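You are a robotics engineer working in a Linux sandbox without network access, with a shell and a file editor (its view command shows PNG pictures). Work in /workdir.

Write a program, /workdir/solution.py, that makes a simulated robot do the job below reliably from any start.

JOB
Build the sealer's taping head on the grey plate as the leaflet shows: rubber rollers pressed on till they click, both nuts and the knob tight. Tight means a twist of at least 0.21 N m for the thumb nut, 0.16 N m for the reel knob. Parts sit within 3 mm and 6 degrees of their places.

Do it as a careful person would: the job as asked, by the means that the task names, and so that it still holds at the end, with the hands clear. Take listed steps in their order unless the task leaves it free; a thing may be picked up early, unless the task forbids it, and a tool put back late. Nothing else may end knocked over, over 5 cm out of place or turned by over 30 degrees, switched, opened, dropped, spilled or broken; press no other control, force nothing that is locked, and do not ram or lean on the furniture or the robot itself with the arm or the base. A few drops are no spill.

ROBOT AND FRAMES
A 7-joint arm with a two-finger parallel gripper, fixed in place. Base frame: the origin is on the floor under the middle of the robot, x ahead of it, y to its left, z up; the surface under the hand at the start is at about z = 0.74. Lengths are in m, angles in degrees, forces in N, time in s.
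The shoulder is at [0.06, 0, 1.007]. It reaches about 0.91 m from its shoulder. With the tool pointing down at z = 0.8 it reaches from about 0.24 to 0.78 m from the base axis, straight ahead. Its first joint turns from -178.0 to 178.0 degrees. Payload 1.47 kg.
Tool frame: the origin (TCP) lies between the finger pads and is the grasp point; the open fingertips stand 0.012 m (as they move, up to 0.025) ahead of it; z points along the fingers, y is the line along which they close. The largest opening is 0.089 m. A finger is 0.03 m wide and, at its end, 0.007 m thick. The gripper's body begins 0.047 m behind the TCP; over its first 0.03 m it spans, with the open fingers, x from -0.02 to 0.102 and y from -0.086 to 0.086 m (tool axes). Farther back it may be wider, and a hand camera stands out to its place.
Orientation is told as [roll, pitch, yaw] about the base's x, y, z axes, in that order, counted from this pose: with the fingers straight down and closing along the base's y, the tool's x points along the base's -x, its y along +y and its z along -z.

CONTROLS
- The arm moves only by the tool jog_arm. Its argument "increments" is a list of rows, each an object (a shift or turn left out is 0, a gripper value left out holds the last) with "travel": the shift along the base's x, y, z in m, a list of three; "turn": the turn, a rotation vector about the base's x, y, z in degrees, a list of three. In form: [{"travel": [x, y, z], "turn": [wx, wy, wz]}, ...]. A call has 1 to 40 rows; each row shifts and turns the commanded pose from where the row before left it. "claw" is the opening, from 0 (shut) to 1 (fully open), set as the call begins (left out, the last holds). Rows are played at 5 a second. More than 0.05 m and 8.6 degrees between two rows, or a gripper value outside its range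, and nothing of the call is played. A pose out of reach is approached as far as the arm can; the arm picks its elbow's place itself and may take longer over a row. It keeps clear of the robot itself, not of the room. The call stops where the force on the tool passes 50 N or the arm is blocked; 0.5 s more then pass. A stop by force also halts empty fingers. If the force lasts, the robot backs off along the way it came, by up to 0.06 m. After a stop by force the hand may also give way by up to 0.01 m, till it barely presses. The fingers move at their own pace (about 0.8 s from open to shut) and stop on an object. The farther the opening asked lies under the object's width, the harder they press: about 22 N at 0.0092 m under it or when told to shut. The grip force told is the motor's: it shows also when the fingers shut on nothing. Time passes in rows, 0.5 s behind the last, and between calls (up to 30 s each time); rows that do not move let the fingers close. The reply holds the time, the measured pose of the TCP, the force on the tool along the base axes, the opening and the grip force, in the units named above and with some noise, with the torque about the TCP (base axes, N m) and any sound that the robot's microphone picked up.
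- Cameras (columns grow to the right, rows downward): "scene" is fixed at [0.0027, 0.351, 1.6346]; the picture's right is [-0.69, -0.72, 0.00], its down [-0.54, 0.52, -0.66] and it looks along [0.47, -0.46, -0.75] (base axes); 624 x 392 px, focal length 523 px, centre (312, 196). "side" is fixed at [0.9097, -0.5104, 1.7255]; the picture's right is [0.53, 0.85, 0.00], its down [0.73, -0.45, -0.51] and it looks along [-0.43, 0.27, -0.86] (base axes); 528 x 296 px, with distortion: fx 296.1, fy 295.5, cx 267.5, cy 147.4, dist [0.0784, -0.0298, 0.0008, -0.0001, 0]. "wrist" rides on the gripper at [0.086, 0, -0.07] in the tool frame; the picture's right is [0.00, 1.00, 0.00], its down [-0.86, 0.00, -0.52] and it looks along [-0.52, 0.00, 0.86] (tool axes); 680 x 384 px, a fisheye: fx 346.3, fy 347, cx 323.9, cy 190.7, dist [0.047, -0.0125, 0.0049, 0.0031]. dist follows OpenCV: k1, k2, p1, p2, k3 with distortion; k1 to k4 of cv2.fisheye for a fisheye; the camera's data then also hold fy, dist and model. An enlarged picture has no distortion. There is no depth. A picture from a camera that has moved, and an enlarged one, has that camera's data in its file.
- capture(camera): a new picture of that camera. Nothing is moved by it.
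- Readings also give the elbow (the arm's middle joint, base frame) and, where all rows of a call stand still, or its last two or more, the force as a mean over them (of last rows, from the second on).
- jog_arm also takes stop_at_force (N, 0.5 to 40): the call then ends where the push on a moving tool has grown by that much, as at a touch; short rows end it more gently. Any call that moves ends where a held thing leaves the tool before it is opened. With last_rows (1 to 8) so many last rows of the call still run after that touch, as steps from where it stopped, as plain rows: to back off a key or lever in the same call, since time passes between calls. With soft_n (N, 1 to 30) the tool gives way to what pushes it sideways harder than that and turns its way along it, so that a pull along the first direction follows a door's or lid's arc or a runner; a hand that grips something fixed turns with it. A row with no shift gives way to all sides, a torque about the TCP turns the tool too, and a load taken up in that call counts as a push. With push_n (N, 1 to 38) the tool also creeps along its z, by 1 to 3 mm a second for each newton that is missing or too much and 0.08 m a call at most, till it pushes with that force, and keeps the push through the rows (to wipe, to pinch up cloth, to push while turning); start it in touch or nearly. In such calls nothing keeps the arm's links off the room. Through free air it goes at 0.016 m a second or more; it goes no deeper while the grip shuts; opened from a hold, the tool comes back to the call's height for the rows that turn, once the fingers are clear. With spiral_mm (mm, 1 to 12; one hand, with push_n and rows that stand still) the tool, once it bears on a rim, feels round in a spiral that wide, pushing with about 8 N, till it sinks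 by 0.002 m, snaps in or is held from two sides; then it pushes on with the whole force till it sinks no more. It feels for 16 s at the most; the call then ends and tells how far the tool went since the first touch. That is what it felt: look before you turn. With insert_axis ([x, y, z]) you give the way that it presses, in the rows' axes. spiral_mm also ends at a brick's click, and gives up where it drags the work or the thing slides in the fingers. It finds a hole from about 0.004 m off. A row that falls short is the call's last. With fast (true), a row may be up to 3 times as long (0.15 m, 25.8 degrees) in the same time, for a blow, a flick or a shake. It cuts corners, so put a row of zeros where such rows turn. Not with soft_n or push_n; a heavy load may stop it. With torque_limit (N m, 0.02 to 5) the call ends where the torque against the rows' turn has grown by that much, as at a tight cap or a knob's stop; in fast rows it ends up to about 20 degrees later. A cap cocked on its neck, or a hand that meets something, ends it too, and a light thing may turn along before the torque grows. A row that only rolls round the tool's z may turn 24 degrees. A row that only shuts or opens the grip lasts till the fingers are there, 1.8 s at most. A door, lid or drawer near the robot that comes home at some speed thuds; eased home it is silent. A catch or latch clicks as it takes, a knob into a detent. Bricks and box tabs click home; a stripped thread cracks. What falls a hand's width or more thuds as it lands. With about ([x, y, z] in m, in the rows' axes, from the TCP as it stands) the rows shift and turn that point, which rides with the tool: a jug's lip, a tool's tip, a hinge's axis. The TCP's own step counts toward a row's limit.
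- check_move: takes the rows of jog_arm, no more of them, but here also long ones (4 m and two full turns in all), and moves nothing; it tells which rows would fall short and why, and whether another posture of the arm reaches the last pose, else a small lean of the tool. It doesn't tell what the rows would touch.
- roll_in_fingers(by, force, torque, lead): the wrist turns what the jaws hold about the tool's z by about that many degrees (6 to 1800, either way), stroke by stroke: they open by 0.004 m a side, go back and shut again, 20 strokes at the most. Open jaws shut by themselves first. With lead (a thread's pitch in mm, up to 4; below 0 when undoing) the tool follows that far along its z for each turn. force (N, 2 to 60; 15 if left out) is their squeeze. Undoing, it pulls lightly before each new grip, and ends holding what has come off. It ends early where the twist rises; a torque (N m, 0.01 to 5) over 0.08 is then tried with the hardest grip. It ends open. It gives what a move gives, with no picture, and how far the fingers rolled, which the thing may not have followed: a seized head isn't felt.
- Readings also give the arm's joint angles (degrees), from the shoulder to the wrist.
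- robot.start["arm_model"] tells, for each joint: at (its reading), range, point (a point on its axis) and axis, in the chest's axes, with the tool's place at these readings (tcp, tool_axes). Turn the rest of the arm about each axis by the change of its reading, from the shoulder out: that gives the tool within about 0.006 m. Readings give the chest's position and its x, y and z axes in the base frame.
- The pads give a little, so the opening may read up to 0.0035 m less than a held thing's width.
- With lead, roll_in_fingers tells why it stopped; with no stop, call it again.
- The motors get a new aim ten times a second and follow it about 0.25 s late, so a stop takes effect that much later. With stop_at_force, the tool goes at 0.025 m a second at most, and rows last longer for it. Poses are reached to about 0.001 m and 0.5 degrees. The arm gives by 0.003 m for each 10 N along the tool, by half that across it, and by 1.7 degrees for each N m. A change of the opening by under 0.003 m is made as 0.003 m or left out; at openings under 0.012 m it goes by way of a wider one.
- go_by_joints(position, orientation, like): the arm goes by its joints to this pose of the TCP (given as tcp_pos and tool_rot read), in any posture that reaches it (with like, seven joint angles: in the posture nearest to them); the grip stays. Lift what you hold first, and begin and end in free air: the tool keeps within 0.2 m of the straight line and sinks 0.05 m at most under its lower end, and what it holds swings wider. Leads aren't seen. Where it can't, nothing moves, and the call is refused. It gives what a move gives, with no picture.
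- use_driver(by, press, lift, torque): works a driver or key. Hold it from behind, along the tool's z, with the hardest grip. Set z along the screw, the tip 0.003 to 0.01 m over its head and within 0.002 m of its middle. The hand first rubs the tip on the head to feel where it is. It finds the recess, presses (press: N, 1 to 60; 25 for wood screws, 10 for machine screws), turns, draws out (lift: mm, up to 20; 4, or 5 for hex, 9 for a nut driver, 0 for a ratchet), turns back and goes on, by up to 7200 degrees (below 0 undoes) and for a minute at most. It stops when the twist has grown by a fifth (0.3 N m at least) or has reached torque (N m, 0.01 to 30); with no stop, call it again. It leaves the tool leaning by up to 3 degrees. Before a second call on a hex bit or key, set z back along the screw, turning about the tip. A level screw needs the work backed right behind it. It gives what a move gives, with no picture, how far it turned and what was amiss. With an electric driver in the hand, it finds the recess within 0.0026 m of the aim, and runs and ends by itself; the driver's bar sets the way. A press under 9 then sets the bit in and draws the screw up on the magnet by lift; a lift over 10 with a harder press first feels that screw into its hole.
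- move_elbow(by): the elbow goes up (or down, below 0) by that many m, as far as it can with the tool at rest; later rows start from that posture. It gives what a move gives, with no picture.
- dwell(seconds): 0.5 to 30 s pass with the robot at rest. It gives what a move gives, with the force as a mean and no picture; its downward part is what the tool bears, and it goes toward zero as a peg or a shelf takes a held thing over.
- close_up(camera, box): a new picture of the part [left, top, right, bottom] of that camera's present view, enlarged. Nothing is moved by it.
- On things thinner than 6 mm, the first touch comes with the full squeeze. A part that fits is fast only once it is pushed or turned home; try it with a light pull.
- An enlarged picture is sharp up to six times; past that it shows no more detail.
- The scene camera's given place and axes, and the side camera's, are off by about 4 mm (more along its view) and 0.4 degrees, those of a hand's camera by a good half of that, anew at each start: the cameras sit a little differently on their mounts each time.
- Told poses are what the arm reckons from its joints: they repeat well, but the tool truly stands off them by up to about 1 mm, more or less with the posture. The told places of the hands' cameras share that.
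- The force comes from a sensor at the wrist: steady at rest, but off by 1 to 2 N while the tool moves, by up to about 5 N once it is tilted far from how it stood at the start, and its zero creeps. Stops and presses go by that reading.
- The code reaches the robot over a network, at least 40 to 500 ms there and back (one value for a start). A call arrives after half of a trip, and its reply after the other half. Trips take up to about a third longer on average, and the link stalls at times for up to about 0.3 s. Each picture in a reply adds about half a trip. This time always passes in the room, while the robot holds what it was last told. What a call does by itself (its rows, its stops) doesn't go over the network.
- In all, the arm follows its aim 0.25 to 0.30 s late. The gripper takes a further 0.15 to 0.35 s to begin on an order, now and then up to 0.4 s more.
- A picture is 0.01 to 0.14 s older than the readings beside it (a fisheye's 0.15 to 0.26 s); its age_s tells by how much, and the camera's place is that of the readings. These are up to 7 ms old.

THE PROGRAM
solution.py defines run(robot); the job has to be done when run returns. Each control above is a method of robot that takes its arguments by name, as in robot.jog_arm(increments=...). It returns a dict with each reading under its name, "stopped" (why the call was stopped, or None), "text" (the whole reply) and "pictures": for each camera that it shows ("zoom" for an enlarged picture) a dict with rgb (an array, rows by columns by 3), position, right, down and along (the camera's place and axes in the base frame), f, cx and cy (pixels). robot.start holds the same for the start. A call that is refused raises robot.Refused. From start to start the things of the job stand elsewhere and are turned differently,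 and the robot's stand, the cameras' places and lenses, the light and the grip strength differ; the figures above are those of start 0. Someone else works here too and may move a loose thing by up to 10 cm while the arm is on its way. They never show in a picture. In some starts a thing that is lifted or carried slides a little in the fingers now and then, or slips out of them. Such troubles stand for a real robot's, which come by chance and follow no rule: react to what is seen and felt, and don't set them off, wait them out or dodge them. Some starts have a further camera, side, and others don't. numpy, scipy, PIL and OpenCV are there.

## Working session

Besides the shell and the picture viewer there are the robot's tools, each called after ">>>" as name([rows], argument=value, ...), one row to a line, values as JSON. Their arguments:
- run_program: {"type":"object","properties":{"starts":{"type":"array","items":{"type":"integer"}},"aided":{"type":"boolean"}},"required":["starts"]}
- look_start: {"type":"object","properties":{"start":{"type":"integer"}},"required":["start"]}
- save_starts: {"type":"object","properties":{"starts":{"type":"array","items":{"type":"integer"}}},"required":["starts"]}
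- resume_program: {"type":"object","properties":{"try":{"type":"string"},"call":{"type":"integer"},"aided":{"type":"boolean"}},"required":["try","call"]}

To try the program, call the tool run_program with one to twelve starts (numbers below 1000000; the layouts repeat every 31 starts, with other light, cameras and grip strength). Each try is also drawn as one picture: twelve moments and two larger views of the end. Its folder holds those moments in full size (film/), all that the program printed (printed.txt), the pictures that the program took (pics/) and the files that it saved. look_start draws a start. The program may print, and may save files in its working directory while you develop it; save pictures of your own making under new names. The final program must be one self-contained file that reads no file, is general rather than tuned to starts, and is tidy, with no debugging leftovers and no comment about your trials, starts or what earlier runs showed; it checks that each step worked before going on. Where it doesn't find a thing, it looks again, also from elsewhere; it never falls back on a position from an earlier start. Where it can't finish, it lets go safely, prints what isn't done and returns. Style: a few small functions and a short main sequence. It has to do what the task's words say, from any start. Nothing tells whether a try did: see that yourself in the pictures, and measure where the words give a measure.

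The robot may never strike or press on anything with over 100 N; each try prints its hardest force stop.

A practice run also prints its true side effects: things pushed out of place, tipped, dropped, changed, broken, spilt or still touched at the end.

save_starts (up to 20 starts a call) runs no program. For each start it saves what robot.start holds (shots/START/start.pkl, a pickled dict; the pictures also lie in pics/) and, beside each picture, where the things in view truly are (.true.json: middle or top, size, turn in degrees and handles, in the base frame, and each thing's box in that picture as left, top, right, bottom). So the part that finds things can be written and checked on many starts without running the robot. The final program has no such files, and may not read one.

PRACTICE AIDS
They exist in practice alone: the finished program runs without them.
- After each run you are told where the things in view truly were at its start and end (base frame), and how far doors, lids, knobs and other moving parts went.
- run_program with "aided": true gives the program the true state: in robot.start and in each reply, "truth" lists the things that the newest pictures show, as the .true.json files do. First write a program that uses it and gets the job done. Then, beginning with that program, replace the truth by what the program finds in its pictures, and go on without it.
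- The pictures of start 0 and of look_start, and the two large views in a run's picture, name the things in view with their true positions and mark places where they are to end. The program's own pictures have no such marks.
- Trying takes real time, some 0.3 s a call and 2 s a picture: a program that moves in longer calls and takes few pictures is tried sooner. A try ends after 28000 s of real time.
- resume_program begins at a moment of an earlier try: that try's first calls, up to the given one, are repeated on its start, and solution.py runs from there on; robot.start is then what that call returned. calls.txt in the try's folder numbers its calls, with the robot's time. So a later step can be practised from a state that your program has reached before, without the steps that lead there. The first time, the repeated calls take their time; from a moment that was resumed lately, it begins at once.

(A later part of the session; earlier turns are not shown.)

```bash
cd /workdir && cat v_find.py v_search.py m_arm.py
```

```text
# ---------------------------------------------------------------- finding things

TABLE = 0.74
CELL, RUNG, RUNGS = 2 * MM, 4 * MM, 23


def tones(rgb, white):
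    """Brightness and two colour ratios (logarithmic), against the picture's light background."""
    logs = np.log(rgb + 12)
    tone = np.dstack([logs.mean(2), logs[..., 0] - logs[..., 1], logs[..., 2] - logs[..., 1]])
    return tone - np.float32([np.percentile(tone[::6, ::6, 0], 78), *white])


class Layers:
    """Maps from above at a ladder of heights: the edges that the views agree on, and the colours."""

    def __init__(self, views, mount, white=(0, 0), rungs=RUNGS):
        self.views, self.mount = views, mount
        eyes = np.array([(view.tool @ mount)[:3, 3] for view in views])
        side = 8 * int((eyes[:, 2].max() - TABLE) * 2.2 / CELL / 8)
        self.corner = eyes[:, :2].min(0) - side * CELL / 2
        starts = np.round((eyes[:, :2] - eyes[:, :2].min(0)) / CELL).astype(int)
        self.shape = tuple(starts.max(0) + side)
        self.edges, self.tones = np.zeros((rungs, *self.shape), np.complex64), np.zeros((rungs, *self.shape, 3), np.float16)
        images, coarse = [tones(view.smoothed(), white) for view in views], np.mgrid[3.5:side:8, 3.5:side:8].transpose(1, 2, 0)
        for rung in range(rungs):
            total = np.zeros((*self.shape, 6), np.float32)
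            for view, image, (i, j) in zip(views, images, starts):
                points = np.insert(self.corner + (coarse + (i, j)) * CELL, 2, TABLE + rung * RUNG, axis=2)
                total[i:i + side, j:j + side] += self.from_above(view, image, points, side)
            if rung == 0:
                self.seen = total[..., 5] > 0.25
            total /= total[..., 5:] + 0.02
            self.edges[rung], self.tones[rung] = total[..., 0] + 1j * total[..., 1], total[..., 2:5]

    def from_above(self, view, image, points, side):
        """One view laid onto a level: doubled edge direction, tones and one, each times the view's weight there."""
        eye, pixels = (view.tool @ self.mount)[:3, 3], view.pixels(self.mount, points)
        weight = view.sees(self.mount, points.reshape(-1, 3), 4 * MM).reshape(points.shape[:2])
        weight = cv2.erode(weight.astype(np.float32), None) * ((eye[2] - points[..., 2]) / np.linalg.norm(points - eye, axis=2)) ** 4
        flat = sample(image, cv2.resize(pixels, (side, side)))
        dx, dy = (cv2.Scharr(flat, -1, *d, scale=1 / 32) for d in ((0, 1), (1, 0)))
        xx, yy, xy = (cv2.transform(term, np.ones((1, 3))) for term in (dx * dx, dy * dy, dx * dy))
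        norm = xx + yy + 0.03 ** 2
        return np.dstack([(yy - xx) / norm, -2 * xy / norm, flat, np.ones_like(xx)]) * cv2.resize(weight.astype(np.float32), (side, side))[..., None]

    def offsets(self, points, yaw):
        """Where in the flattened maps these points lie, turned by yaw and seen from a cell at their foot."""
        i, j, rung = np.round(apply(pose(turn=(0, 0, yaw)), points) / [CELL, CELL, RUNG]).astype(int).T
        return (np.clip(rung, 0, RUNGS - 1) * self.shape[0] + i) * self.shape[1] + j

    def places(self, cells):
        rung, i, j = np.unravel_index(cells, self.edges.shape)
        return np.column_stack([self.corner[0] + i * CELL, self.corner[1] + j * CELL, TABLE + rung * RUNG])


class Table:
    """The tabletop, found by its long straight edges: its pose, its colour, and the wall at its right end."""

    SIZE = np.array([0.7, 1.2])

    def __init__(self, layers):
        cells = np.flatnonzero(layers.seen)
        spots, edges, found = layers.places(cells), layers.edges.take(cells), []
        for yaw in np.arange(-70, 70, 0.5):
            (front, x), (ends, y) = (self.sides(spots, edges, np.radians(yaw + 90 * k), self.SIZE[k], *span)
                                     for k, span in enumerate(((0.4, 0.9), (-0.5, 0.3))))
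            found.append((front + ends, yaw, x, y))
        _, yaw, x, y = max(found)
        self.pose = pose(turn=(0, 0, yaw)) @ pose((x, y, TABLE))
        self.white = np.median(layers.tones.reshape(-1, 3)[cells[self.margin(spots) > 0], 1:].astype(float), axis=0)
        self.wall = apply(self.pose, fill([box(-500, 400, -625, -615, 0, 500)], 0.02))

    @staticmethod
    def sides(spots, edges, angle, apart, low, high):
        """The strength of the best two lines across this direction and so far apart, and their middle."""
        along, middles = spots[:, :2] @ [np.cos(angle), np.sin(angle)], np.arange(low, high, 2 * CELL)
        lines, bounds = np.histogram(along, np.arange(-1.5, 1.5, 2 * CELL), weights=-(edges * np.exp(-2j * angle)).real)
        strength = sum(np.interp(middles + side * apart / 2, bounds[1:] - CELL, lines) for side in (-1, 1))
        return strength.max(), middles[strength.argmax()]

    def margin(self, points):
        """How far inside the edges the points lie."""
        return (self.SIZE / 2 - abs(apply(inv(self.pose), points)[..., :2])).min(-1)


TONES = {'plate': (-.73, -.07, .11), 'cover': (-.25, .09, -.55), 'leaflet': (-.55, .1, -.54), 'peg board': (-.2, -.07, .1),
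         'tape': (-.29, .2, -.37), 'hub': (-.6, -.68, .12), 'long arm': (-.42, -.33, .31), 'short arm': (.07, -.01, .04),
         'red roller': (-.62, .84, 0), 'black roller': (-1.08, -.01, .07), 'brush': (-.38, .47, -.55),
         'knob': (-.97, -.02, .09), 'nut': (-.62, .17, -.62), 'knurled roller': (-.5, .13, -.44),
         'guide roller': (-.48, -.48, -.23), 'spacer': (-.2, -.01, .03)}
POLISHED = (.15, -.01, .05)
TUBES = ('knurled roller', 'guide roller', 'spacer', 'red roller', 'black roller')
ROUND = TUBES + ('tape', 'nut', 'knob')
UPRIGHT, LYING, OVERTURNED = (0, 0, 0), (0, 90, 0), (180, 0, 0)
RESTS = {'leaflet': [(60, 0, 0)], 'brush': [UPRIGHT, (-90, 0, 0), (90, 0, 0), LYING]}
RESTS |= dict.fromkeys(('red roller', 'black roller'), [LYING, UPRIGHT])
RESTS |= dict.fromkeys(('knurled roller', 'guide roller', 'spacer', 'tape'), [UPRIGHT, LYING])
RESTS |= dict.fromkeys(('long arm', 'short arm'), [UPRIGHT, (92, 0, 0), (-92, 0, 0)])
RESTS |= dict.fromkeys(('nut', 'knob'), [UPRIGHT, LYING, OVERTURNED])


def resting(kind, turn):
    """A part turned so, with the middle of its first solid over the origin and its lowest point at zero."""
    T, first = pose(turn=turn), SHAPES[kind][0]
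    middle = apply(T, (first.x, first.y, (first.z0 + first.z1) / 2))
    lowest = apply(T, cloud(kind))[:, 2].min() if any(turn) and kind != 'leaflet' else 0
    return pose((-middle[0], -middle[1], -lowest)) @ T


def some(rows, count):
    return rows[np.random.default_rng(0).permutation(len(rows))[:count]]


def marks(solids, rest):
    """What shows of a resting part from above: rows of edge points with tangents, face points, and points around it."""
    eye = apply(inv(rest), (0, 0, 1))
    points, tangents = edges(solids, eye, CELL)
    rims = np.hstack([apply(rest, points), tangents @ rest[:3, :3].T])
    faces = fill(solids[:1] + [s for s in solids if s.kind == 'hole'], CELL)
    faces = apply(rest, faces[~hidden(faces + 1.5 * MM * rest[2, :3], eye, solids, 0.2 * MM)])
    around = apply(rest, edges(solids[:1], eye, CELL)[0])
    around[:, :2] += 6 * MM * np.sign(around[:, :2])
    return rims[(abs(rims[:, 5]) < 0.9) & (rims[:, 2] < RUNGS * RUNG)], faces, around


class Template:
    """A part that rests in a given way, to be tried at cells of the layers."""

    def __init__(self, layers, kind, rest):
        self.layers, self.tone = layers, np.float32(POLISHED if kind == 'spacer' and abs(rest[2, 2]) < 0.5 else TONES[kind])
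        self.grey = abs(self.tone[1:]).max() < 0.15
        self.leeway = np.float32((0.35 if self.grey else 0.8, *np.hypot((0.14, 0.18), 0.35 * self.tone[1:])))
        self.rims, self.faces, self.around = marks(SHAPES[kind], rest)

    def outline(self, cells, rims, yaw=0):
        headings = np.exp(-2j * (np.arctan2(rims[:, 4], rims[:, 3]) + np.radians(yaw))).astype(np.complex64)
        return sum((self.layers.edges.take(cells + offset, mode='clip') * heading).real
                   for offset, heading in zip(self.layers.offsets(rims[:, :3], yaw), headings)) / len(rims)

    def tones(self, cells, points, yaw):
        return (self.layers.tones.reshape(-1, 3).take(cells + offset, 0, mode='clip') for offset in self.layers.offsets(points, yaw))

    def colour(self, cells, points, yaw=0):
        return sum((1 + (((tone - self.tone) / self.leeway) ** 2).sum(-1)) ** -2
                   for tone in self.tones(cells, points, yaw)) / len(points)

    def score(self, cells, yaw, count):
        faces, around = some(self.faces, count // 5), some(self.around, count // 5)
        inside, outside = (np.mean([tone[:, 0] for tone in self.tones(cells, points, yaw)], 0) for points in (faces, around))
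        too_faint = np.clip((0.6 * self.tone[0] - inside + outside) * np.sign(self.tone[0]), 0, 0.4) * self.grey
        return self.outline(cells, some(self.rims, count), yaw) + np.minimum(self.colour(cells, faces, yaw), 0.5) - too_faint


def best(cells, scores, count):
    return cells[np.argpartition(-scores, min(count, len(scores) - 1))[:count]]


def guesses(layers, kind, rest, cells, count=5):
    """The likeliest poses of a part that rests in this way, with their scores."""
    first, upright, template = SHAPES[kind][0], abs(rest[2, 2]) > 0.99, Template(layers, kind, rest)
    rims, faces = template.rims, template.faces
    core = some(faces[np.hypot(*faces[:, :2].T).argsort()[:60]], 8)
    cells = cells[np.max([template.colour(cells, core, yaw) for yaw in (0, 60, 120)], 0) > 0.12]
    if upright and first.kind == 'cyl':
        cells = best(cells, template.outline(cells, some(rims[abs((rims[:, :2] * rims[:, 3:5]).sum(1)) < 1e-6], 30)), 3000)
    step = max(np.degrees(1.5 * CELL / np.hypot(*rims[:, :2].T).max()), 1.5)
    found, result = [], []
    for yaw in [0] if upright and kind in ROUND else np.arange(0, 180 if kind in TUBES else 360, step):
        kept = best(cells, template.outline(cells, some(rims, 10), yaw), 4000)
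        kept = best(kept, template.score(kept, yaw, 30), 150)
        found.append(np.column_stack([template.score(kept, yaw, 150), layers.places(kept), 0 * kept + yaw]))
    found = np.vstack(found)
    while len(found) and len(result) < count:
        score, x, y, z, yaw = found[found[:, 0].argmax()]
        result.append((score, pose((x, y, z), (0, 0, yaw)) @ rest))
        found = found[np.hypot(*(found[:, 1:3] - (x, y)).T) > 15 * MM]
    return result


class Thing:
    def __init__(self, kind, place):
        self.kind, self.pose, self.fitted, self.shunned = kind, place, False, []

    @property
    def points(self):
        return apply(self.pose, cloud(self.kind))

    @property
    def middle(self):
        return apply(self.pose, cloud(self.kind).mean(0))

    def is_like(self, other):
        return other.kind == self.kind and apart(other.pose, self.pose) < 0.015


def settle(thing, views, mount, others, reaches, propped=False):
    """Fit a resting thing to the views; returns the share of its edges that they bear out."""
    loose = 3 if propped else 1 if abs(thing.pose[2, 2]) < 0.99 else 0.03
    thing.pose, _, share = fit(views, mount, thing, (4, 4, 0.6 * loose, 2 * loose, 2 * loose, 4), reaches, others, pose(thing.middle))
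    return share


def free_cells(layers, table, known):
    """The cells where a part may rest: on the table, or on or against something flat."""
    ground = np.zeros(layers.shape, np.uint8)
    for thing in known:
        points = thing.points - [*layers.corner, TABLE]
        i, j, rung = np.round(points / [CELL, CELL, RUNG]).astype(int).T
        inside = (i >= 0) & (j >= 0) & (i < ground.shape[0]) & (j < ground.shape[1])
        np.maximum.at(ground, (i[inside], j[inside]), np.clip(rung[inside], 0, 2 if thing.kind == 'peg board' else 9))
    ground = cv2.dilate(ground, None, iterations=2)
    free = np.flatnonzero((ground < 4) & layers.seen)
    free = free[table.margin(layers.places(free)) > 0.012]
    nearby = cv2.dilate(ground * (ground < 4), None, iterations=8)
    return np.unique([free + ground.size * level.take(free).astype(int) for level in (ground, nearby)])


def locate(layers, table, kind, known, doubted=(), least=1.05):
    """The part of this kind that the layers show apart from the known and the doubted things, or None."""
    turns = RESTS.get(kind, [UPRIGHT])
    cells, found = free_cells(layers, table, known), []
    for turn in turns:
        for score, place in guesses(layers, kind, resting(kind, turn), cells):
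            thing = Thing(kind, place)
            views = sorted(layers.views, key=lambda view: np.linalg.norm((view.tool @ layers.mount)[:3, 3] - thing.middle))[:3]
            score += 1.5 * settle(thing, views, layers.mount, known, (4, 3, 2, 1.5)) - 0.2 * (turn != turns[0])
            if score > least and not any(map(thing.is_like, doubted)):
                found.append((score, thing))
    return max(found, key=lambda pair: pair[0])[1] if found else None


# ---------------------------------------------------------------- the arm

WIDEST = 0.089
DOWN = pose(turn=(0, 180, 0))


def frame(axes, origin):
    T = pose(origin)
    T[:3, :3] = Rotation.from_matrix(np.transpose(axes)).as_matrix()
    return T


def raised(T, height):
    return pose((0, 0, height)) @ T


class Arm:
    """Kinematics, for the posture with the elbow up and in the upright plane through the wrist."""

    def __init__(self, start):
        model, chest = start['arm_model'], frame(start['chest axes'], start['chest position'])
        self.points, self.axes = apply(chest, model['point']), np.array(model['axis']) @ chest[:3, :3].T
        self.at, (low, high) = np.array(model['at']), np.transpose(model['range'])
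        self.low, self.high = low + [15, 15, 0, 33, 55, 25, 7], high - [15, 15, 0, 5, 55, 15, 7]
        self.tool, self.shoulder = chest @ frame(model['tool_axes'], model['tcp']), self.points[0]
        self.column = fill([cyl(*self.shoulder[:2] / MM, 100, TABLE / MM, self.shoulder[2] / MM + 60)], 0.02)

    def forward(self, joints):
        """The tool's pose, and a point and the direction of each joint's axis."""
        T, points, axes = np.eye(4), [], []
        for turn, point, axis in zip(Rotation.from_rotvec(self.axes * (joints - self.at)[:, None], degrees=True).as_matrix(),
                                     self.points, self.axes):
            points.append(apply(T, point))
            axes.append(T[:3, :3] @ axis)
            T[:3, 3] += T[:3, :3] @ (point - turn @ point)
            T[:3, :3] = T[:3, :3] @ turn
        return T @ self.tool, np.array(points), np.array(axes)

    def bearing(self, point):
        return np.degrees(np.arctan2(point[1] - self.shoulder[1], point[0] - self.shoulder[0]))

    def solve(self, goal):
        """Joint angles for a tool pose, or None if it is not within comfortable reach."""
        bearing = self.bearing(apply(goal, (0, 0, -0.25)))
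        spin = bearing - np.degrees(np.arctan2(-goal[0, 1], goal[1, 1])) + 180
        for bend in (55, -25):
            joints = self.converge(np.array([bearing, 25, 0, 80, 0, bend, spin], float), goal)
            if joints is not None and ((joints > self.low) & (joints < self.high)).all():
                return joints
        return None

    def converge(self, joints, goal):
        used = [0, 1, 3, 4, 5, 6]
        for _ in range(15):
            T, points, axes = self.forward(joints)
            error = np.append(goal[:3, 3] - T[:3, 3], np.radians(rotation_of(goal @ inv(T))))
            if abs(error).max() < 1e-3:
                return (joints + 180) % 360 - 180
            jacobian = np.hstack([np.cross(axes, T[:3, 3] - points), axes]).T
            change = np.degrees(np.linalg.lstsq(jacobian[:, used], error, rcond=1e-3)[0])
            joints[used] += change / max(1, abs(change).max() / 25)
        return None


class Trouble(Exception):
    """A step that did not work out."""


class Hand:
    """The gripper and the hand camera, commanded by absolute poses."""

    def __init__(self, robot):
        self.robot, self.reading, self.arm = robot, robot.start, Arm(robot.start)
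        self.lens = robot.start['pictures']['wrist']
        self.told_mount = self.mount = inv(self.pose) @ frame([self.lens[k] for k in ('right', 'down', 'along')], self.lens['position'])
        self.aim, self.sounds = self.pose, ''

    @property
    def pose(self):
        turn = Rotation.from_euler('xyz', self.reading['tool_rot'], degrees=True)
        return pose(self.reading['tcp_pos'], turn.as_rotvec(degrees=True)) @ DOWN

    @property
    def opening(self):
        return self.reading['gripper_width']

    @property
    def joints(self):
        return np.array(self.reading['joint angles'])

    def do(self, control, aim=None, **arguments):
        """Call a control; returns why it stopped early, or None."""
        try:
            self.reading = getattr(self.robot, control)(**arguments)
        except self.robot.Refused as why:
            raise Trouble(f'{control} was refused: {why}')
        self.aim = self.pose if aim is None or self.reading['stopped'] or apart(aim, self.pose) > 3 * MM else aim
        self.sounds += str(self.reading.get('heard') or '')
        return self.reading['stopped']

    def move(self, goal, stride=0.03, **options):
        """Go in a straight line."""
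        shift, turn = goal[:3, 3] - self.aim[:3, 3], rotation_of(goal @ inv(self.aim))
        count = min(int(max(np.linalg.norm(shift) / stride, np.linalg.norm(turn) / 7)) + 1, 39)
        rows = [{'travel': (shift / count).tolist(), 'turn': (turn / count).tolist()}] * count + [{}]
        return self.do('jog_arm', goal, increments=rows, **options)

    def reach(self, goal, **options):
        """Go in a straight line, and get there."""
        for _ in range(3):
            stopped = self.move(goal, **options)
            if stopped:
                raise Trouble(stopped)
            if apart(goal, self.pose) <= 3 * MM:
                return
        raise Trouble('the arm fell short')

    def fly(self, goal, joints, halvings=3):
        """Go by the joints, through free air; a way that is refused in one piece is gone in two."""
        angles = Rotation.from_matrix((goal @ DOWN)[:3, :3]).as_euler('xyz', degrees=True)
        try:
            stopped = self.do('go_by_joints', goal, position=goal[:3, 3].tolist(), orientation=angles.tolist(), like=joints.tolist())
        except Trouble:
            if not halvings:
                return self.reach(goal)
            halfway = (self.joints + joints) / 2
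            self.fly(self.arm.forward(halfway)[0], halfway, halvings - 1)
            return self.fly(goal, joints, halvings - 1)
        if stopped:
            raise Trouble(stopped)

    def grip(self, opening):
        self.do('jog_arm', self.aim, increments=[{}] * 6, claw=float(np.clip(opening / WIDEST, 0, 1)))

    def look(self):
        return View(self.robot.capture(camera='wrist')['pictures']['wrist'], self.pose, self.opening)

    def look_closely(self, points):
        """An enlarged picture of the part of the view that holds the points."""
        pixels = project(self.lens, apply(inv(self.pose @ self.mount), points))
        size = np.array(self.lens['rgb'].shape[1::-1])
        half = np.clip(np.ptp(pixels, axis=0).max() / 2 + 25, 70, size.min() / 2)
        middle = np.clip((pixels.min(0) + pixels.max(0)) / 2, half, size - half)
        region = [int(edge) for edge in (*(middle - half), *(middle + half))]
        return View(self.robot.close_up(camera='wrist', box=region)['pictures']['zoom'], self.pose, self.opening)
```

```bash
cd /workdir && cat m_plan.py m_bench.py
```

```text
# ---------------------------------------------------------------- planning grasps

PAD, CARRY = 11 * MM, TABLE + 0.115
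ANY = tuple(range(0, 360, 15))
Grip = namedtuple('Grip', 'frame width spare shift', defaults=(16 * MM, 0))
Plan = namedtuple('Plan', 'grip place tool goal')


def across(height, width, spins=(0,), aside=0):
    """Grips that close across a part's axis (mm, degrees)."""
    return [Grip(pose((0, 0, height * MM), (0, 0, spin)) @ DOWN @ pose((0, aside * MM, 0)), width * MM) for spin in spins]


def endwise(length):
    return [Grip(pose((0, 0, length / 2 * MM), (90, 0, 0)), length * MM)]


GRIPS = {'long arm': across(45, 18, ANY), 'short arm': across(45, 18, ANY), 'knurled roller': across(44, 22),
         'guide roller': across(44, 19), 'spacer': across(47, 16), 'cover': across(13.5, 40, (0, 180)), 'nut': across(14, 27.5),
         'red roller': across(37, 34), 'black roller': across(37, 34), 'brush': across(37, 34, (90, 270)),
         'hub': across(58, 22, ANY), 'tape': across(41, 19, aside=44.5) + across(41, 19, aside=-44.5), 'knob': across(16, 39)}
OTHER_GRIPS = {'knurled roller': endwise(55), 'guide roller': endwise(55), 'spacer': endwise(58), 'red roller': endwise(50),
               'black roller': endwise(50), 'nut': across(10, 27.5), 'knob': across(13, 39),
               'brush': endwise(48) + across(37, 34, aside=-8) + across(37, 34, (180,), 8),
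               'cover': across(18, 3, (0, 180), 18.5) + across(18, 3, (0, 180), -18.5)}
TO_LET_GO = 8 * MM


def awkward_grips(kind):
    """Grips for a part that has fallen or is hemmed in: the fingers open less, and may stand to one side."""
    return [grip._replace(spare=10 * MM, shift=shift * MM) for grip in GRIPS[kind] + OTHER_GRIPS.get(kind, []) for shift in (0, -7, 7)]


def likenesses(kind):
    """The turns that leave a part as it was."""
    spins = [pose(turn=(0, 0, spin)) for spin in (ANY if kind in ROUND else [0])]
    end_for_end = pose((0, 0, SHAPES[kind][0].z0 + SHAPES[kind][0].z1), (0, 180, 0))
    return spins + [spin @ end_for_end for spin in spins if kind in TUBES + ('tape', 'brush')]


@cache
def hand_boxes(opening):
    """Middles and half sizes of boxes around the hand, in the tool frame; the first two are the fingertips."""
    wide = opening / 2 / MM + 45
    solids = finger_solids(opening) + [box(-20, 20, -wide, wide, -77, -47), box(0, 118, -30, 30, -125, -50),
                                       box(-40, 40, -65, 65, -170, -77), box(-68, 0, -28, 28, -155, -78),
                                       box(-48, 48, -48, 48, -290, -170)]
    return np.array([[(s.x, s.y, (s.z0 + s.z1) / 2), (s.a, s.b, (s.z1 - s.z0) / 2)] for s in solids]).transpose(1, 0, 2)


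def undersides(tool, opening):
    """How low each of the hand's boxes comes."""
    middles, halves = hand_boxes(opening)
    return apply(tool, middles)[:, 2] - halves @ abs(tool[2, :3])


def gap(tool, opening, points):
    """The distance from the hand to the nearest of the points (30 mm at most)."""
    middles, halves = hand_boxes(opening)
    local = apply(inv(tool), points)
    local = local[((local > (middles - halves).min(0) - 0.03) & (local < (middles + halves).max(0) + 0.03)).all(1)]
    return np.linalg.norm(np.maximum(abs(local[:, None] - middles) - halves, 0), axis=2).min(initial=0.03)


def forearm_gap(arm, joints, points):
    _, pivots, axes = arm.forward(joints)
    middles = pivots[5] - np.linspace(0, 0.3, 7)[:, None] * axes[4]
    tall = points[points[:, 2] > middles[:, 2].min() - 0.09]
    return min(middles[:, 2].min() - TABLE, np.linalg.norm(tall[:, None] - middles, axis=2).min(initial=1)) - 0.06


def tilt(T):
    return np.degrees(np.arccos(min(abs(T[2, 2]), 1)))


def merit(arm, tool, opening, points, floor):
    """How good a pose is to take or leave a part in (roomy, upright, easy to reach); not above zero if it won't do."""
    room = undersides(tool, opening)[2:].min() - floor - 2 * MM
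    room = room > 0 and min(room, gap(tool, opening, points[points[:, 2] > floor + MM]))
    joints = [arm.solve(raised(tool, height)) for height in (0, CARRY - floor + 0.015)] if room > 1.5 * MM else [None]
    if any(q is None for q in joints) or abs(joints[0] - joints[1]).max() > 50 or forearm_gap(arm, joints[0], points) < 5 * MM:
        return 0
    strain = 0.3 * tilt(tool) + 40 * abs(tool[2, 1]) + (joints[0][4] / 50) ** 2 + (joints[0][6] / 70) ** 2
    return 30 + 12 * np.log(min(room, 12 * MM) / MM) - strain


def bottom(kind, place):
    return apply(place, cloud(kind))[:, 2].min()


def clear_of_floors(hold, width, rests):
    """The tool's pose on a part, slid along the pads till the fingers clear the floor in each rest; None if it leans too far."""
    for place, floor in rests:
        tool = place @ hold
        if tool[2, 2] > -0.45 or abs(tool[2, 1]) > 0.55:
            return None
        up = tool[2, :3] * (1, 0, 1)
        hold = hold @ pose(up / (up @ up) * max(floor - undersides(tool, width)[:2].min(), 0))
    return hold if all(undersides(place @ hold, width)[2:].min() > floor + 4 * MM for place, floor in rests) else None


def grasps(arm, thing, grips, leans, goal, points):
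    """The ways to take a part that will also do for leaving it as it rests in the goal, each with its worth."""
    floor, later = bottom(thing.kind, thing.pose), (goal, bottom(thing.kind, goal))
    places = [thing.pose @ likeness for likeness in likenesses(thing.kind)]
    for grip, lean in product(grips, leans):
        reach, opening = finger_reach(grip.width), grip.width + grip.spare
        centred = grip.frame @ pose(turn=(0, lean, 0)) @ pose((grip.shift, 0, PAD - reach))
        for place in places:
            hold = clear_of_floors(centred, grip.width, [later, (place, floor + 2 * MM)])
            if hold is None:
                continue
            x, _, z = apply(inv(hold), grip.frame[:3, 3])
            depth, tool = min(0.015 - abs(x), reach - z, 8 * MM) / MM, place @ hold
            if depth > -1 and gap(hold, opening, cloud(thing.kind)) > MM:
                value = merit(arm, tool, opening, points, floor) + depth - 8
                if value > 0:
                    yield value / (1 + sum(abs(tool - other).max() < 0.3 for other in thing.shunned)), Plan(grip, place, tool, None)


def best_goal(arm, kind, grip, held, goals, points, suits=lambda index: True):
    """The merit of the best suitable goal for a part that is held in this way, and that goal."""
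    values = [merit(arm, goal @ inv(held), grip.width + TO_LET_GO, points, bottom(kind, goal)) for goal in goals]
    return next(((values[k], goals[k]) for k in np.argsort(values)[::-1] if values[k] > 0 and suits(k)), (0, None))


def plan(arm, thing, grips, leans, goals, points, suits=lambda index: True):
    """The best way to take a part and bring it to one of the goals, or None."""
    ways = sorted(grasps(arm, thing, grips, leans, goals[0], points), key=lambda pair: -pair[0]) if goals else []
    found, record = None, 0
    for value, way in ways[:30]:
        if value > record + 2:
            other, goal = best_goal(arm, thing.kind, way.grip, inv(way.tool) @ way.place, goals, points, suits)
            if min(value, other) > record:
                found, record = way._replace(goal=goal), min(value, other)
    return found


def ways_to_rest(kind):
    return sorted(RESTS.get(kind, [UPRIGHT]) + [(0, -90, 0)] * (kind in ROUND), key=np.linalg.norm)


def free_places(arm, kind, turn, table, points):
    """Poses for a part on bare table, well inside its edges and within easy reach."""
    def leeway(spots):
        return np.minimum(taken.query(spots[:, :2])[0], table.margin(spots) - 0.04)

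    taken, spots, goals = cKDTree(points[:, :2]), np.insert(np.mgrid[-1:1:0.015, -1:1:0.015].reshape(2, -1).T, 2, TABLE, 1), []
    spots = spots[abs(np.hypot(*(spots - arm.shoulder)[:, :2].T) - 0.48) < 0.17]
    worth = leeway(spots)
    for _ in range(6):
        spot = spots[worth.argmax()]
        worth[np.linalg.norm(spots - spot, axis=1) < 0.08] = -1
        goals += [pose(spot, (0, 0, yaw)) @ resting(kind, turn) for yaw in range(0, 360, 30)]
    return [goal for goal in goals if leeway(apply(goal, some(cloud(kind), 200))).min() > 0.018]


def plan_regrasp(arm, thing, table, points, seats):
    """A way to stand a part up ready for its seat; or to lay it so that it can be stood up next; or just to move it."""
    def leads_on(goal):
        moved = Thing(kind, goal)
        if goal[2, 2] > 0.99:
            return not seats or plan(arm, moved, GRIPS[kind], [0], seats, points)
        return any(value > 25 for value, _ in grasps(arm, moved, GRIPS[kind], (30, -30, 60, -60), pose(), points))

    kind = thing.kind
    for choosy, turn in product((True, False), ways_to_rest(kind)):
        goals = free_places(arm, kind, turn, table, points)
        suits = cache(lambda index: not choosy or leads_on(goals[index]))
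        for grips, every in ((GRIPS[kind], 10 if any(turn) else 5), (awkward_grips(kind), 15)):
            found = plan(arm, thing, grips, range(-180, 180, every), goals, points, suits)
            if found:
                return found
    return None


# ---------------------------------------------------------------- the leaflet's steps

Step = namedtuple('Step', 'kind base seat tip yaws')


def step(kind, at, height, tip, yaws=ANY, base='plate'):
    """A part, its seat on the plate or on an arm (mm), the height of the pin's tip, and the turns that it may have."""
    return Step(kind, base, pose(np.array([*at, height]) * MM), (tip - height) * MM, yaws)


STEPS = [step('long arm', ROW[1], DECK, 68, [-99]), step('short arm', ROW[4], DECK, 68, [-78]),
         step('knurled roller', ROW[2], DECK, 68), step('guide roller', ROW[3], DECK, 68),
         step('spacer', ROW[0], DECK, 88), step('spacer', ROW[5], DECK, 88),
         step('cover', (-62.65, 45), DECK + 58, 88, [0, 180]),
         step('nut', ROW[0], DECK + 63, 88), step('nut', ROW[5], DECK + 63, 88),
         step('red roller', (92, 0), 7.3, 60, base='long arm'), step('black roller', (74, 0), 7.3, 60, base='short arm'),
         step('brush', (-63.7, -30), DECK, 36, [0]), step('hub', SPINDLE, DECK, 87, [0, 90, 180, 270]),
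         step('tape', SPINDLE, DECK + 3, DECK + 45), step('knob', SPINDLE, DECK + 64, 87)]


# ---------------------------------------------------------------- the bench as it has been seen

BEARINGS = np.arange(-72, 97, 12)
STOCK = [kind for kind in TONES for _ in range(2 if kind in ('nut', 'spacer') else 1)]


class Bench:
    """The things on the table, the one in the fingers, and the ways between them."""

    def __init__(self, robot):
        self.hand = Hand(robot)
        self.arm, self.things, self.lost, self.doubted = self.hand.arm, [], [], []
        self.load = self.held = self.grip = self.table = None
        self.rounds = cycle((0.48, 0.56, 0.43, 0.6, 0.52))

    def others(self, thing):
        return [other for other in self.things if other is not thing]

    def obstacles(self, thing):
        fixed = [self.arm.column] + ([self.table.wall] if self.table else [])
        return np.vstack([other.points for other in self.others(thing)] + fixed)

    def get(self, kind):
        return next(thing for thing in self.things if thing.kind == kind)

    def over(self, bearing, radius, height):
        """The tool upright at this place, with its camera on the far side."""
        return pose((*self.arm.shoulder[:2], height), (0, 0, bearing)) @ pose((radius, 0, 0), (0, 0, 180)) @ DOWN

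    def carried(self, tool):
        """Points of the fingertips and of what they hold."""
        points = apply(self.held, some(cloud(self.load.kind), 300)) if self.load else np.zeros((0, 3))
        return apply(tool, np.vstack([points, (0, 0, 0.025)]))

    def aloft(self, tool):
        lowest = min(undersides(tool, self.hand.opening).min(), self.carried(tool)[:, 2].min())
        return raised(tool, max(CARRY - lowest, 0))

    def is_clear(self, route, points):
        """Whether the hand and its load pass everything on a route through these postures."""
        opening, tree = self.hand.opening, cKDTree(points)
        for start, end in zip(route, route[1:]):
            for joints in np.linspace(start, end, 20)[1:-1]:
                tool = self.arm.forward(joints)[0]
                room = min(gap(tool, opening, points), tree.query(self.carried(tool))[0].min(), forearm_gap(self.arm, joints, points))
                if room < 0.015 or self.aloft(tool)[2, 3] > tool[2, 3] + 0.02:
                    return False
        return True

    def rise(self):
        if self.aloft(self.hand.aim)[2, 3] > self.hand.aim[2, 3] + 3 * MM:
            self.hand.reach(self.aloft(self.hand.aim))

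    def travel(self, goal):
        """Go up, over everything, and down to the goal."""
        self.rise()
        top, points = self.aloft(goal), self.obstacles(self.load)
        leave, enter = (self.over(self.arm.bearing(T[:3, 3]), 0.45, TABLE + 0.25) for T in (self.hand.pose, goal))
        for stops in ([top], [leave, top], [enter, top], [leave, enter, top]):
            postures = [self.arm.solve(stop) for stop in stops]
            if any(joints is None for joints in postures):
                raise Trouble('the place is out of reach')
            if self.is_clear([self.hand.joints, *postures], points[points[:, 2] > TABLE + 0.05]):
                break
        for stop, joints in zip(stops, postures):
            self.hand.fly(stop, joints)
        self.hand.reach(goal)

    def scan(self, bearings, radius=0.53):
        """Views from high up at these bearings, as far as the table goes and there is room."""
        views, points = [], self.obstacles(self.load)
        for bearing in sorted(bearings, reverse=bool(self.arm.bearing(self.hand.pose[:3, 3]) > np.mean(bearings))):
            tool = self.over(bearing, radius, TABLE + 0.32) @ pose(turn=(20, 0, 0)) @ pose(turn=(0, 0, -90))
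            if not self.table or self.table.margin(tool[:3, 3]) > -0.17 and gap(tool, WIDEST, points) > 0.025:
                self.travel(tool)
                views.append(self.hand.look())
        return views

    def around(self, point):
        """The bearings from which a thing is in view that lies up to a hand's length from this point."""
        width = np.degrees(0.15 / np.hypot(*(point - self.arm.shoulder)[:2])) + 12
        return BEARINGS[abs(BEARINGS - np.clip(self.arm.bearing(point), BEARINGS[0], BEARINGS[-1])) < width]

    def layers(self, views):
        return Layers(views, self.hand.mount, self.table.white)

    def missing(self):
        kinds = list(STOCK)
        for thing in self.things:
            kinds.remove(thing.kind)
        return kinds

    def find_missing(self, views, least=1.05):
        layers = self.layers(views)
        for kind in self.missing():
            thing = locate(layers, self.table, kind, self.things, self.doubted, least)
            self.things += [thing] if thing else []

    def calibrate(self, plate):
        """Look at the plate with the hand turned four ways, to learn how the camera sits on it."""
        spot, views = apply(plate.pose, (-0.06, 0.02, 0)), []
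        radius = min(np.hypot(*(spot - self.arm.shoulder)[:2]), 0.58)
        for twist, height in ((-135, 0.23), (-45, 0.135), (45, 0.23), (135, 0.135)):
            self.travel(self.over(self.arm.bearing(spot), radius, TABLE + height) @ pose(turn=(0, 0, twist)))
            views.append(self.hand.look())
        plate.pose, mount, share = fit(views, self.hand.told_mount, plate, (5, 5, 0.3, 0.05, 0.05, 2),
                                       (8, 5, 3, 2, 1.5, 1, 1, 0.7), mount_spread=(3, 3, 4, 0.3, 0.3, 0.3))
        if share < 0.25:
            raise Trouble('the plate is not where it was seen')
        self.hand.mount = mount

    def survey(self):
        """Find the table, then the plate, and then everything else."""
        self.things, views = [], self.scan(BEARINGS[BEARINGS > -15])
        self.table = Table(Layers(views, self.hand.mount, rungs=1))
        views += self.scan(BEARINGS[BEARINGS <= -15])
        plate = locate(self.layers(views), self.table, 'plate', [])
        if not plate:
            raise Trouble('the plate is not to be seen')
        self.things = [plate]
        self.calibrate(plate)
        self.find_missing(views)

    def follow(self, base, place):
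        """Move a base to a newly measured pose, and with the plate everything that is fitted on it."""
        change = place @ inv(base.pose)
        for thing in self.things:
            if thing is base or thing.fitted and base.kind == 'plate':
                thing.pose = change @ thing.pose

    def find_plate_again(self):
        plate = self.get('plate')
        found = locate(self.layers(self.scan(self.around(plate.middle))), self.table, 'plate', [])
        if found:
            self.follow(plate, found.pose @ pose(turn=(0, 0, 180 * (found.pose[:3, 0] @ plate.pose[:3, 0] < 0))))

    def lose(self, thing):
        """A part is not where it was: look for it nearby, and doubt a place that has failed before."""
        self.things.remove(thing)
        if any(map(thing.is_like, self.lost)):
            self.doubted.append(thing)
        self.lost.append(thing)
        self.find_missing(self.scan(self.around(thing.middle), next(self.rounds)), least=1.5)

    def spare(self, kind):
        """A loose part of this kind; if none is known, the whole table is searched from other places."""
        for _ in range(2):
            loose = [thing for thing in self.things if thing.kind == kind and not thing.fitted]
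            if loose:
                return min(loose, key=lambda thing: np.linalg.norm(thing.middle - self.hand.pose[:3, 3]))
            self.find_missing(self.scan(BEARINGS - 6, next(self.rounds)))
        self.doubted = []
        raise Trouble(f'no {kind} is to be seen')
```

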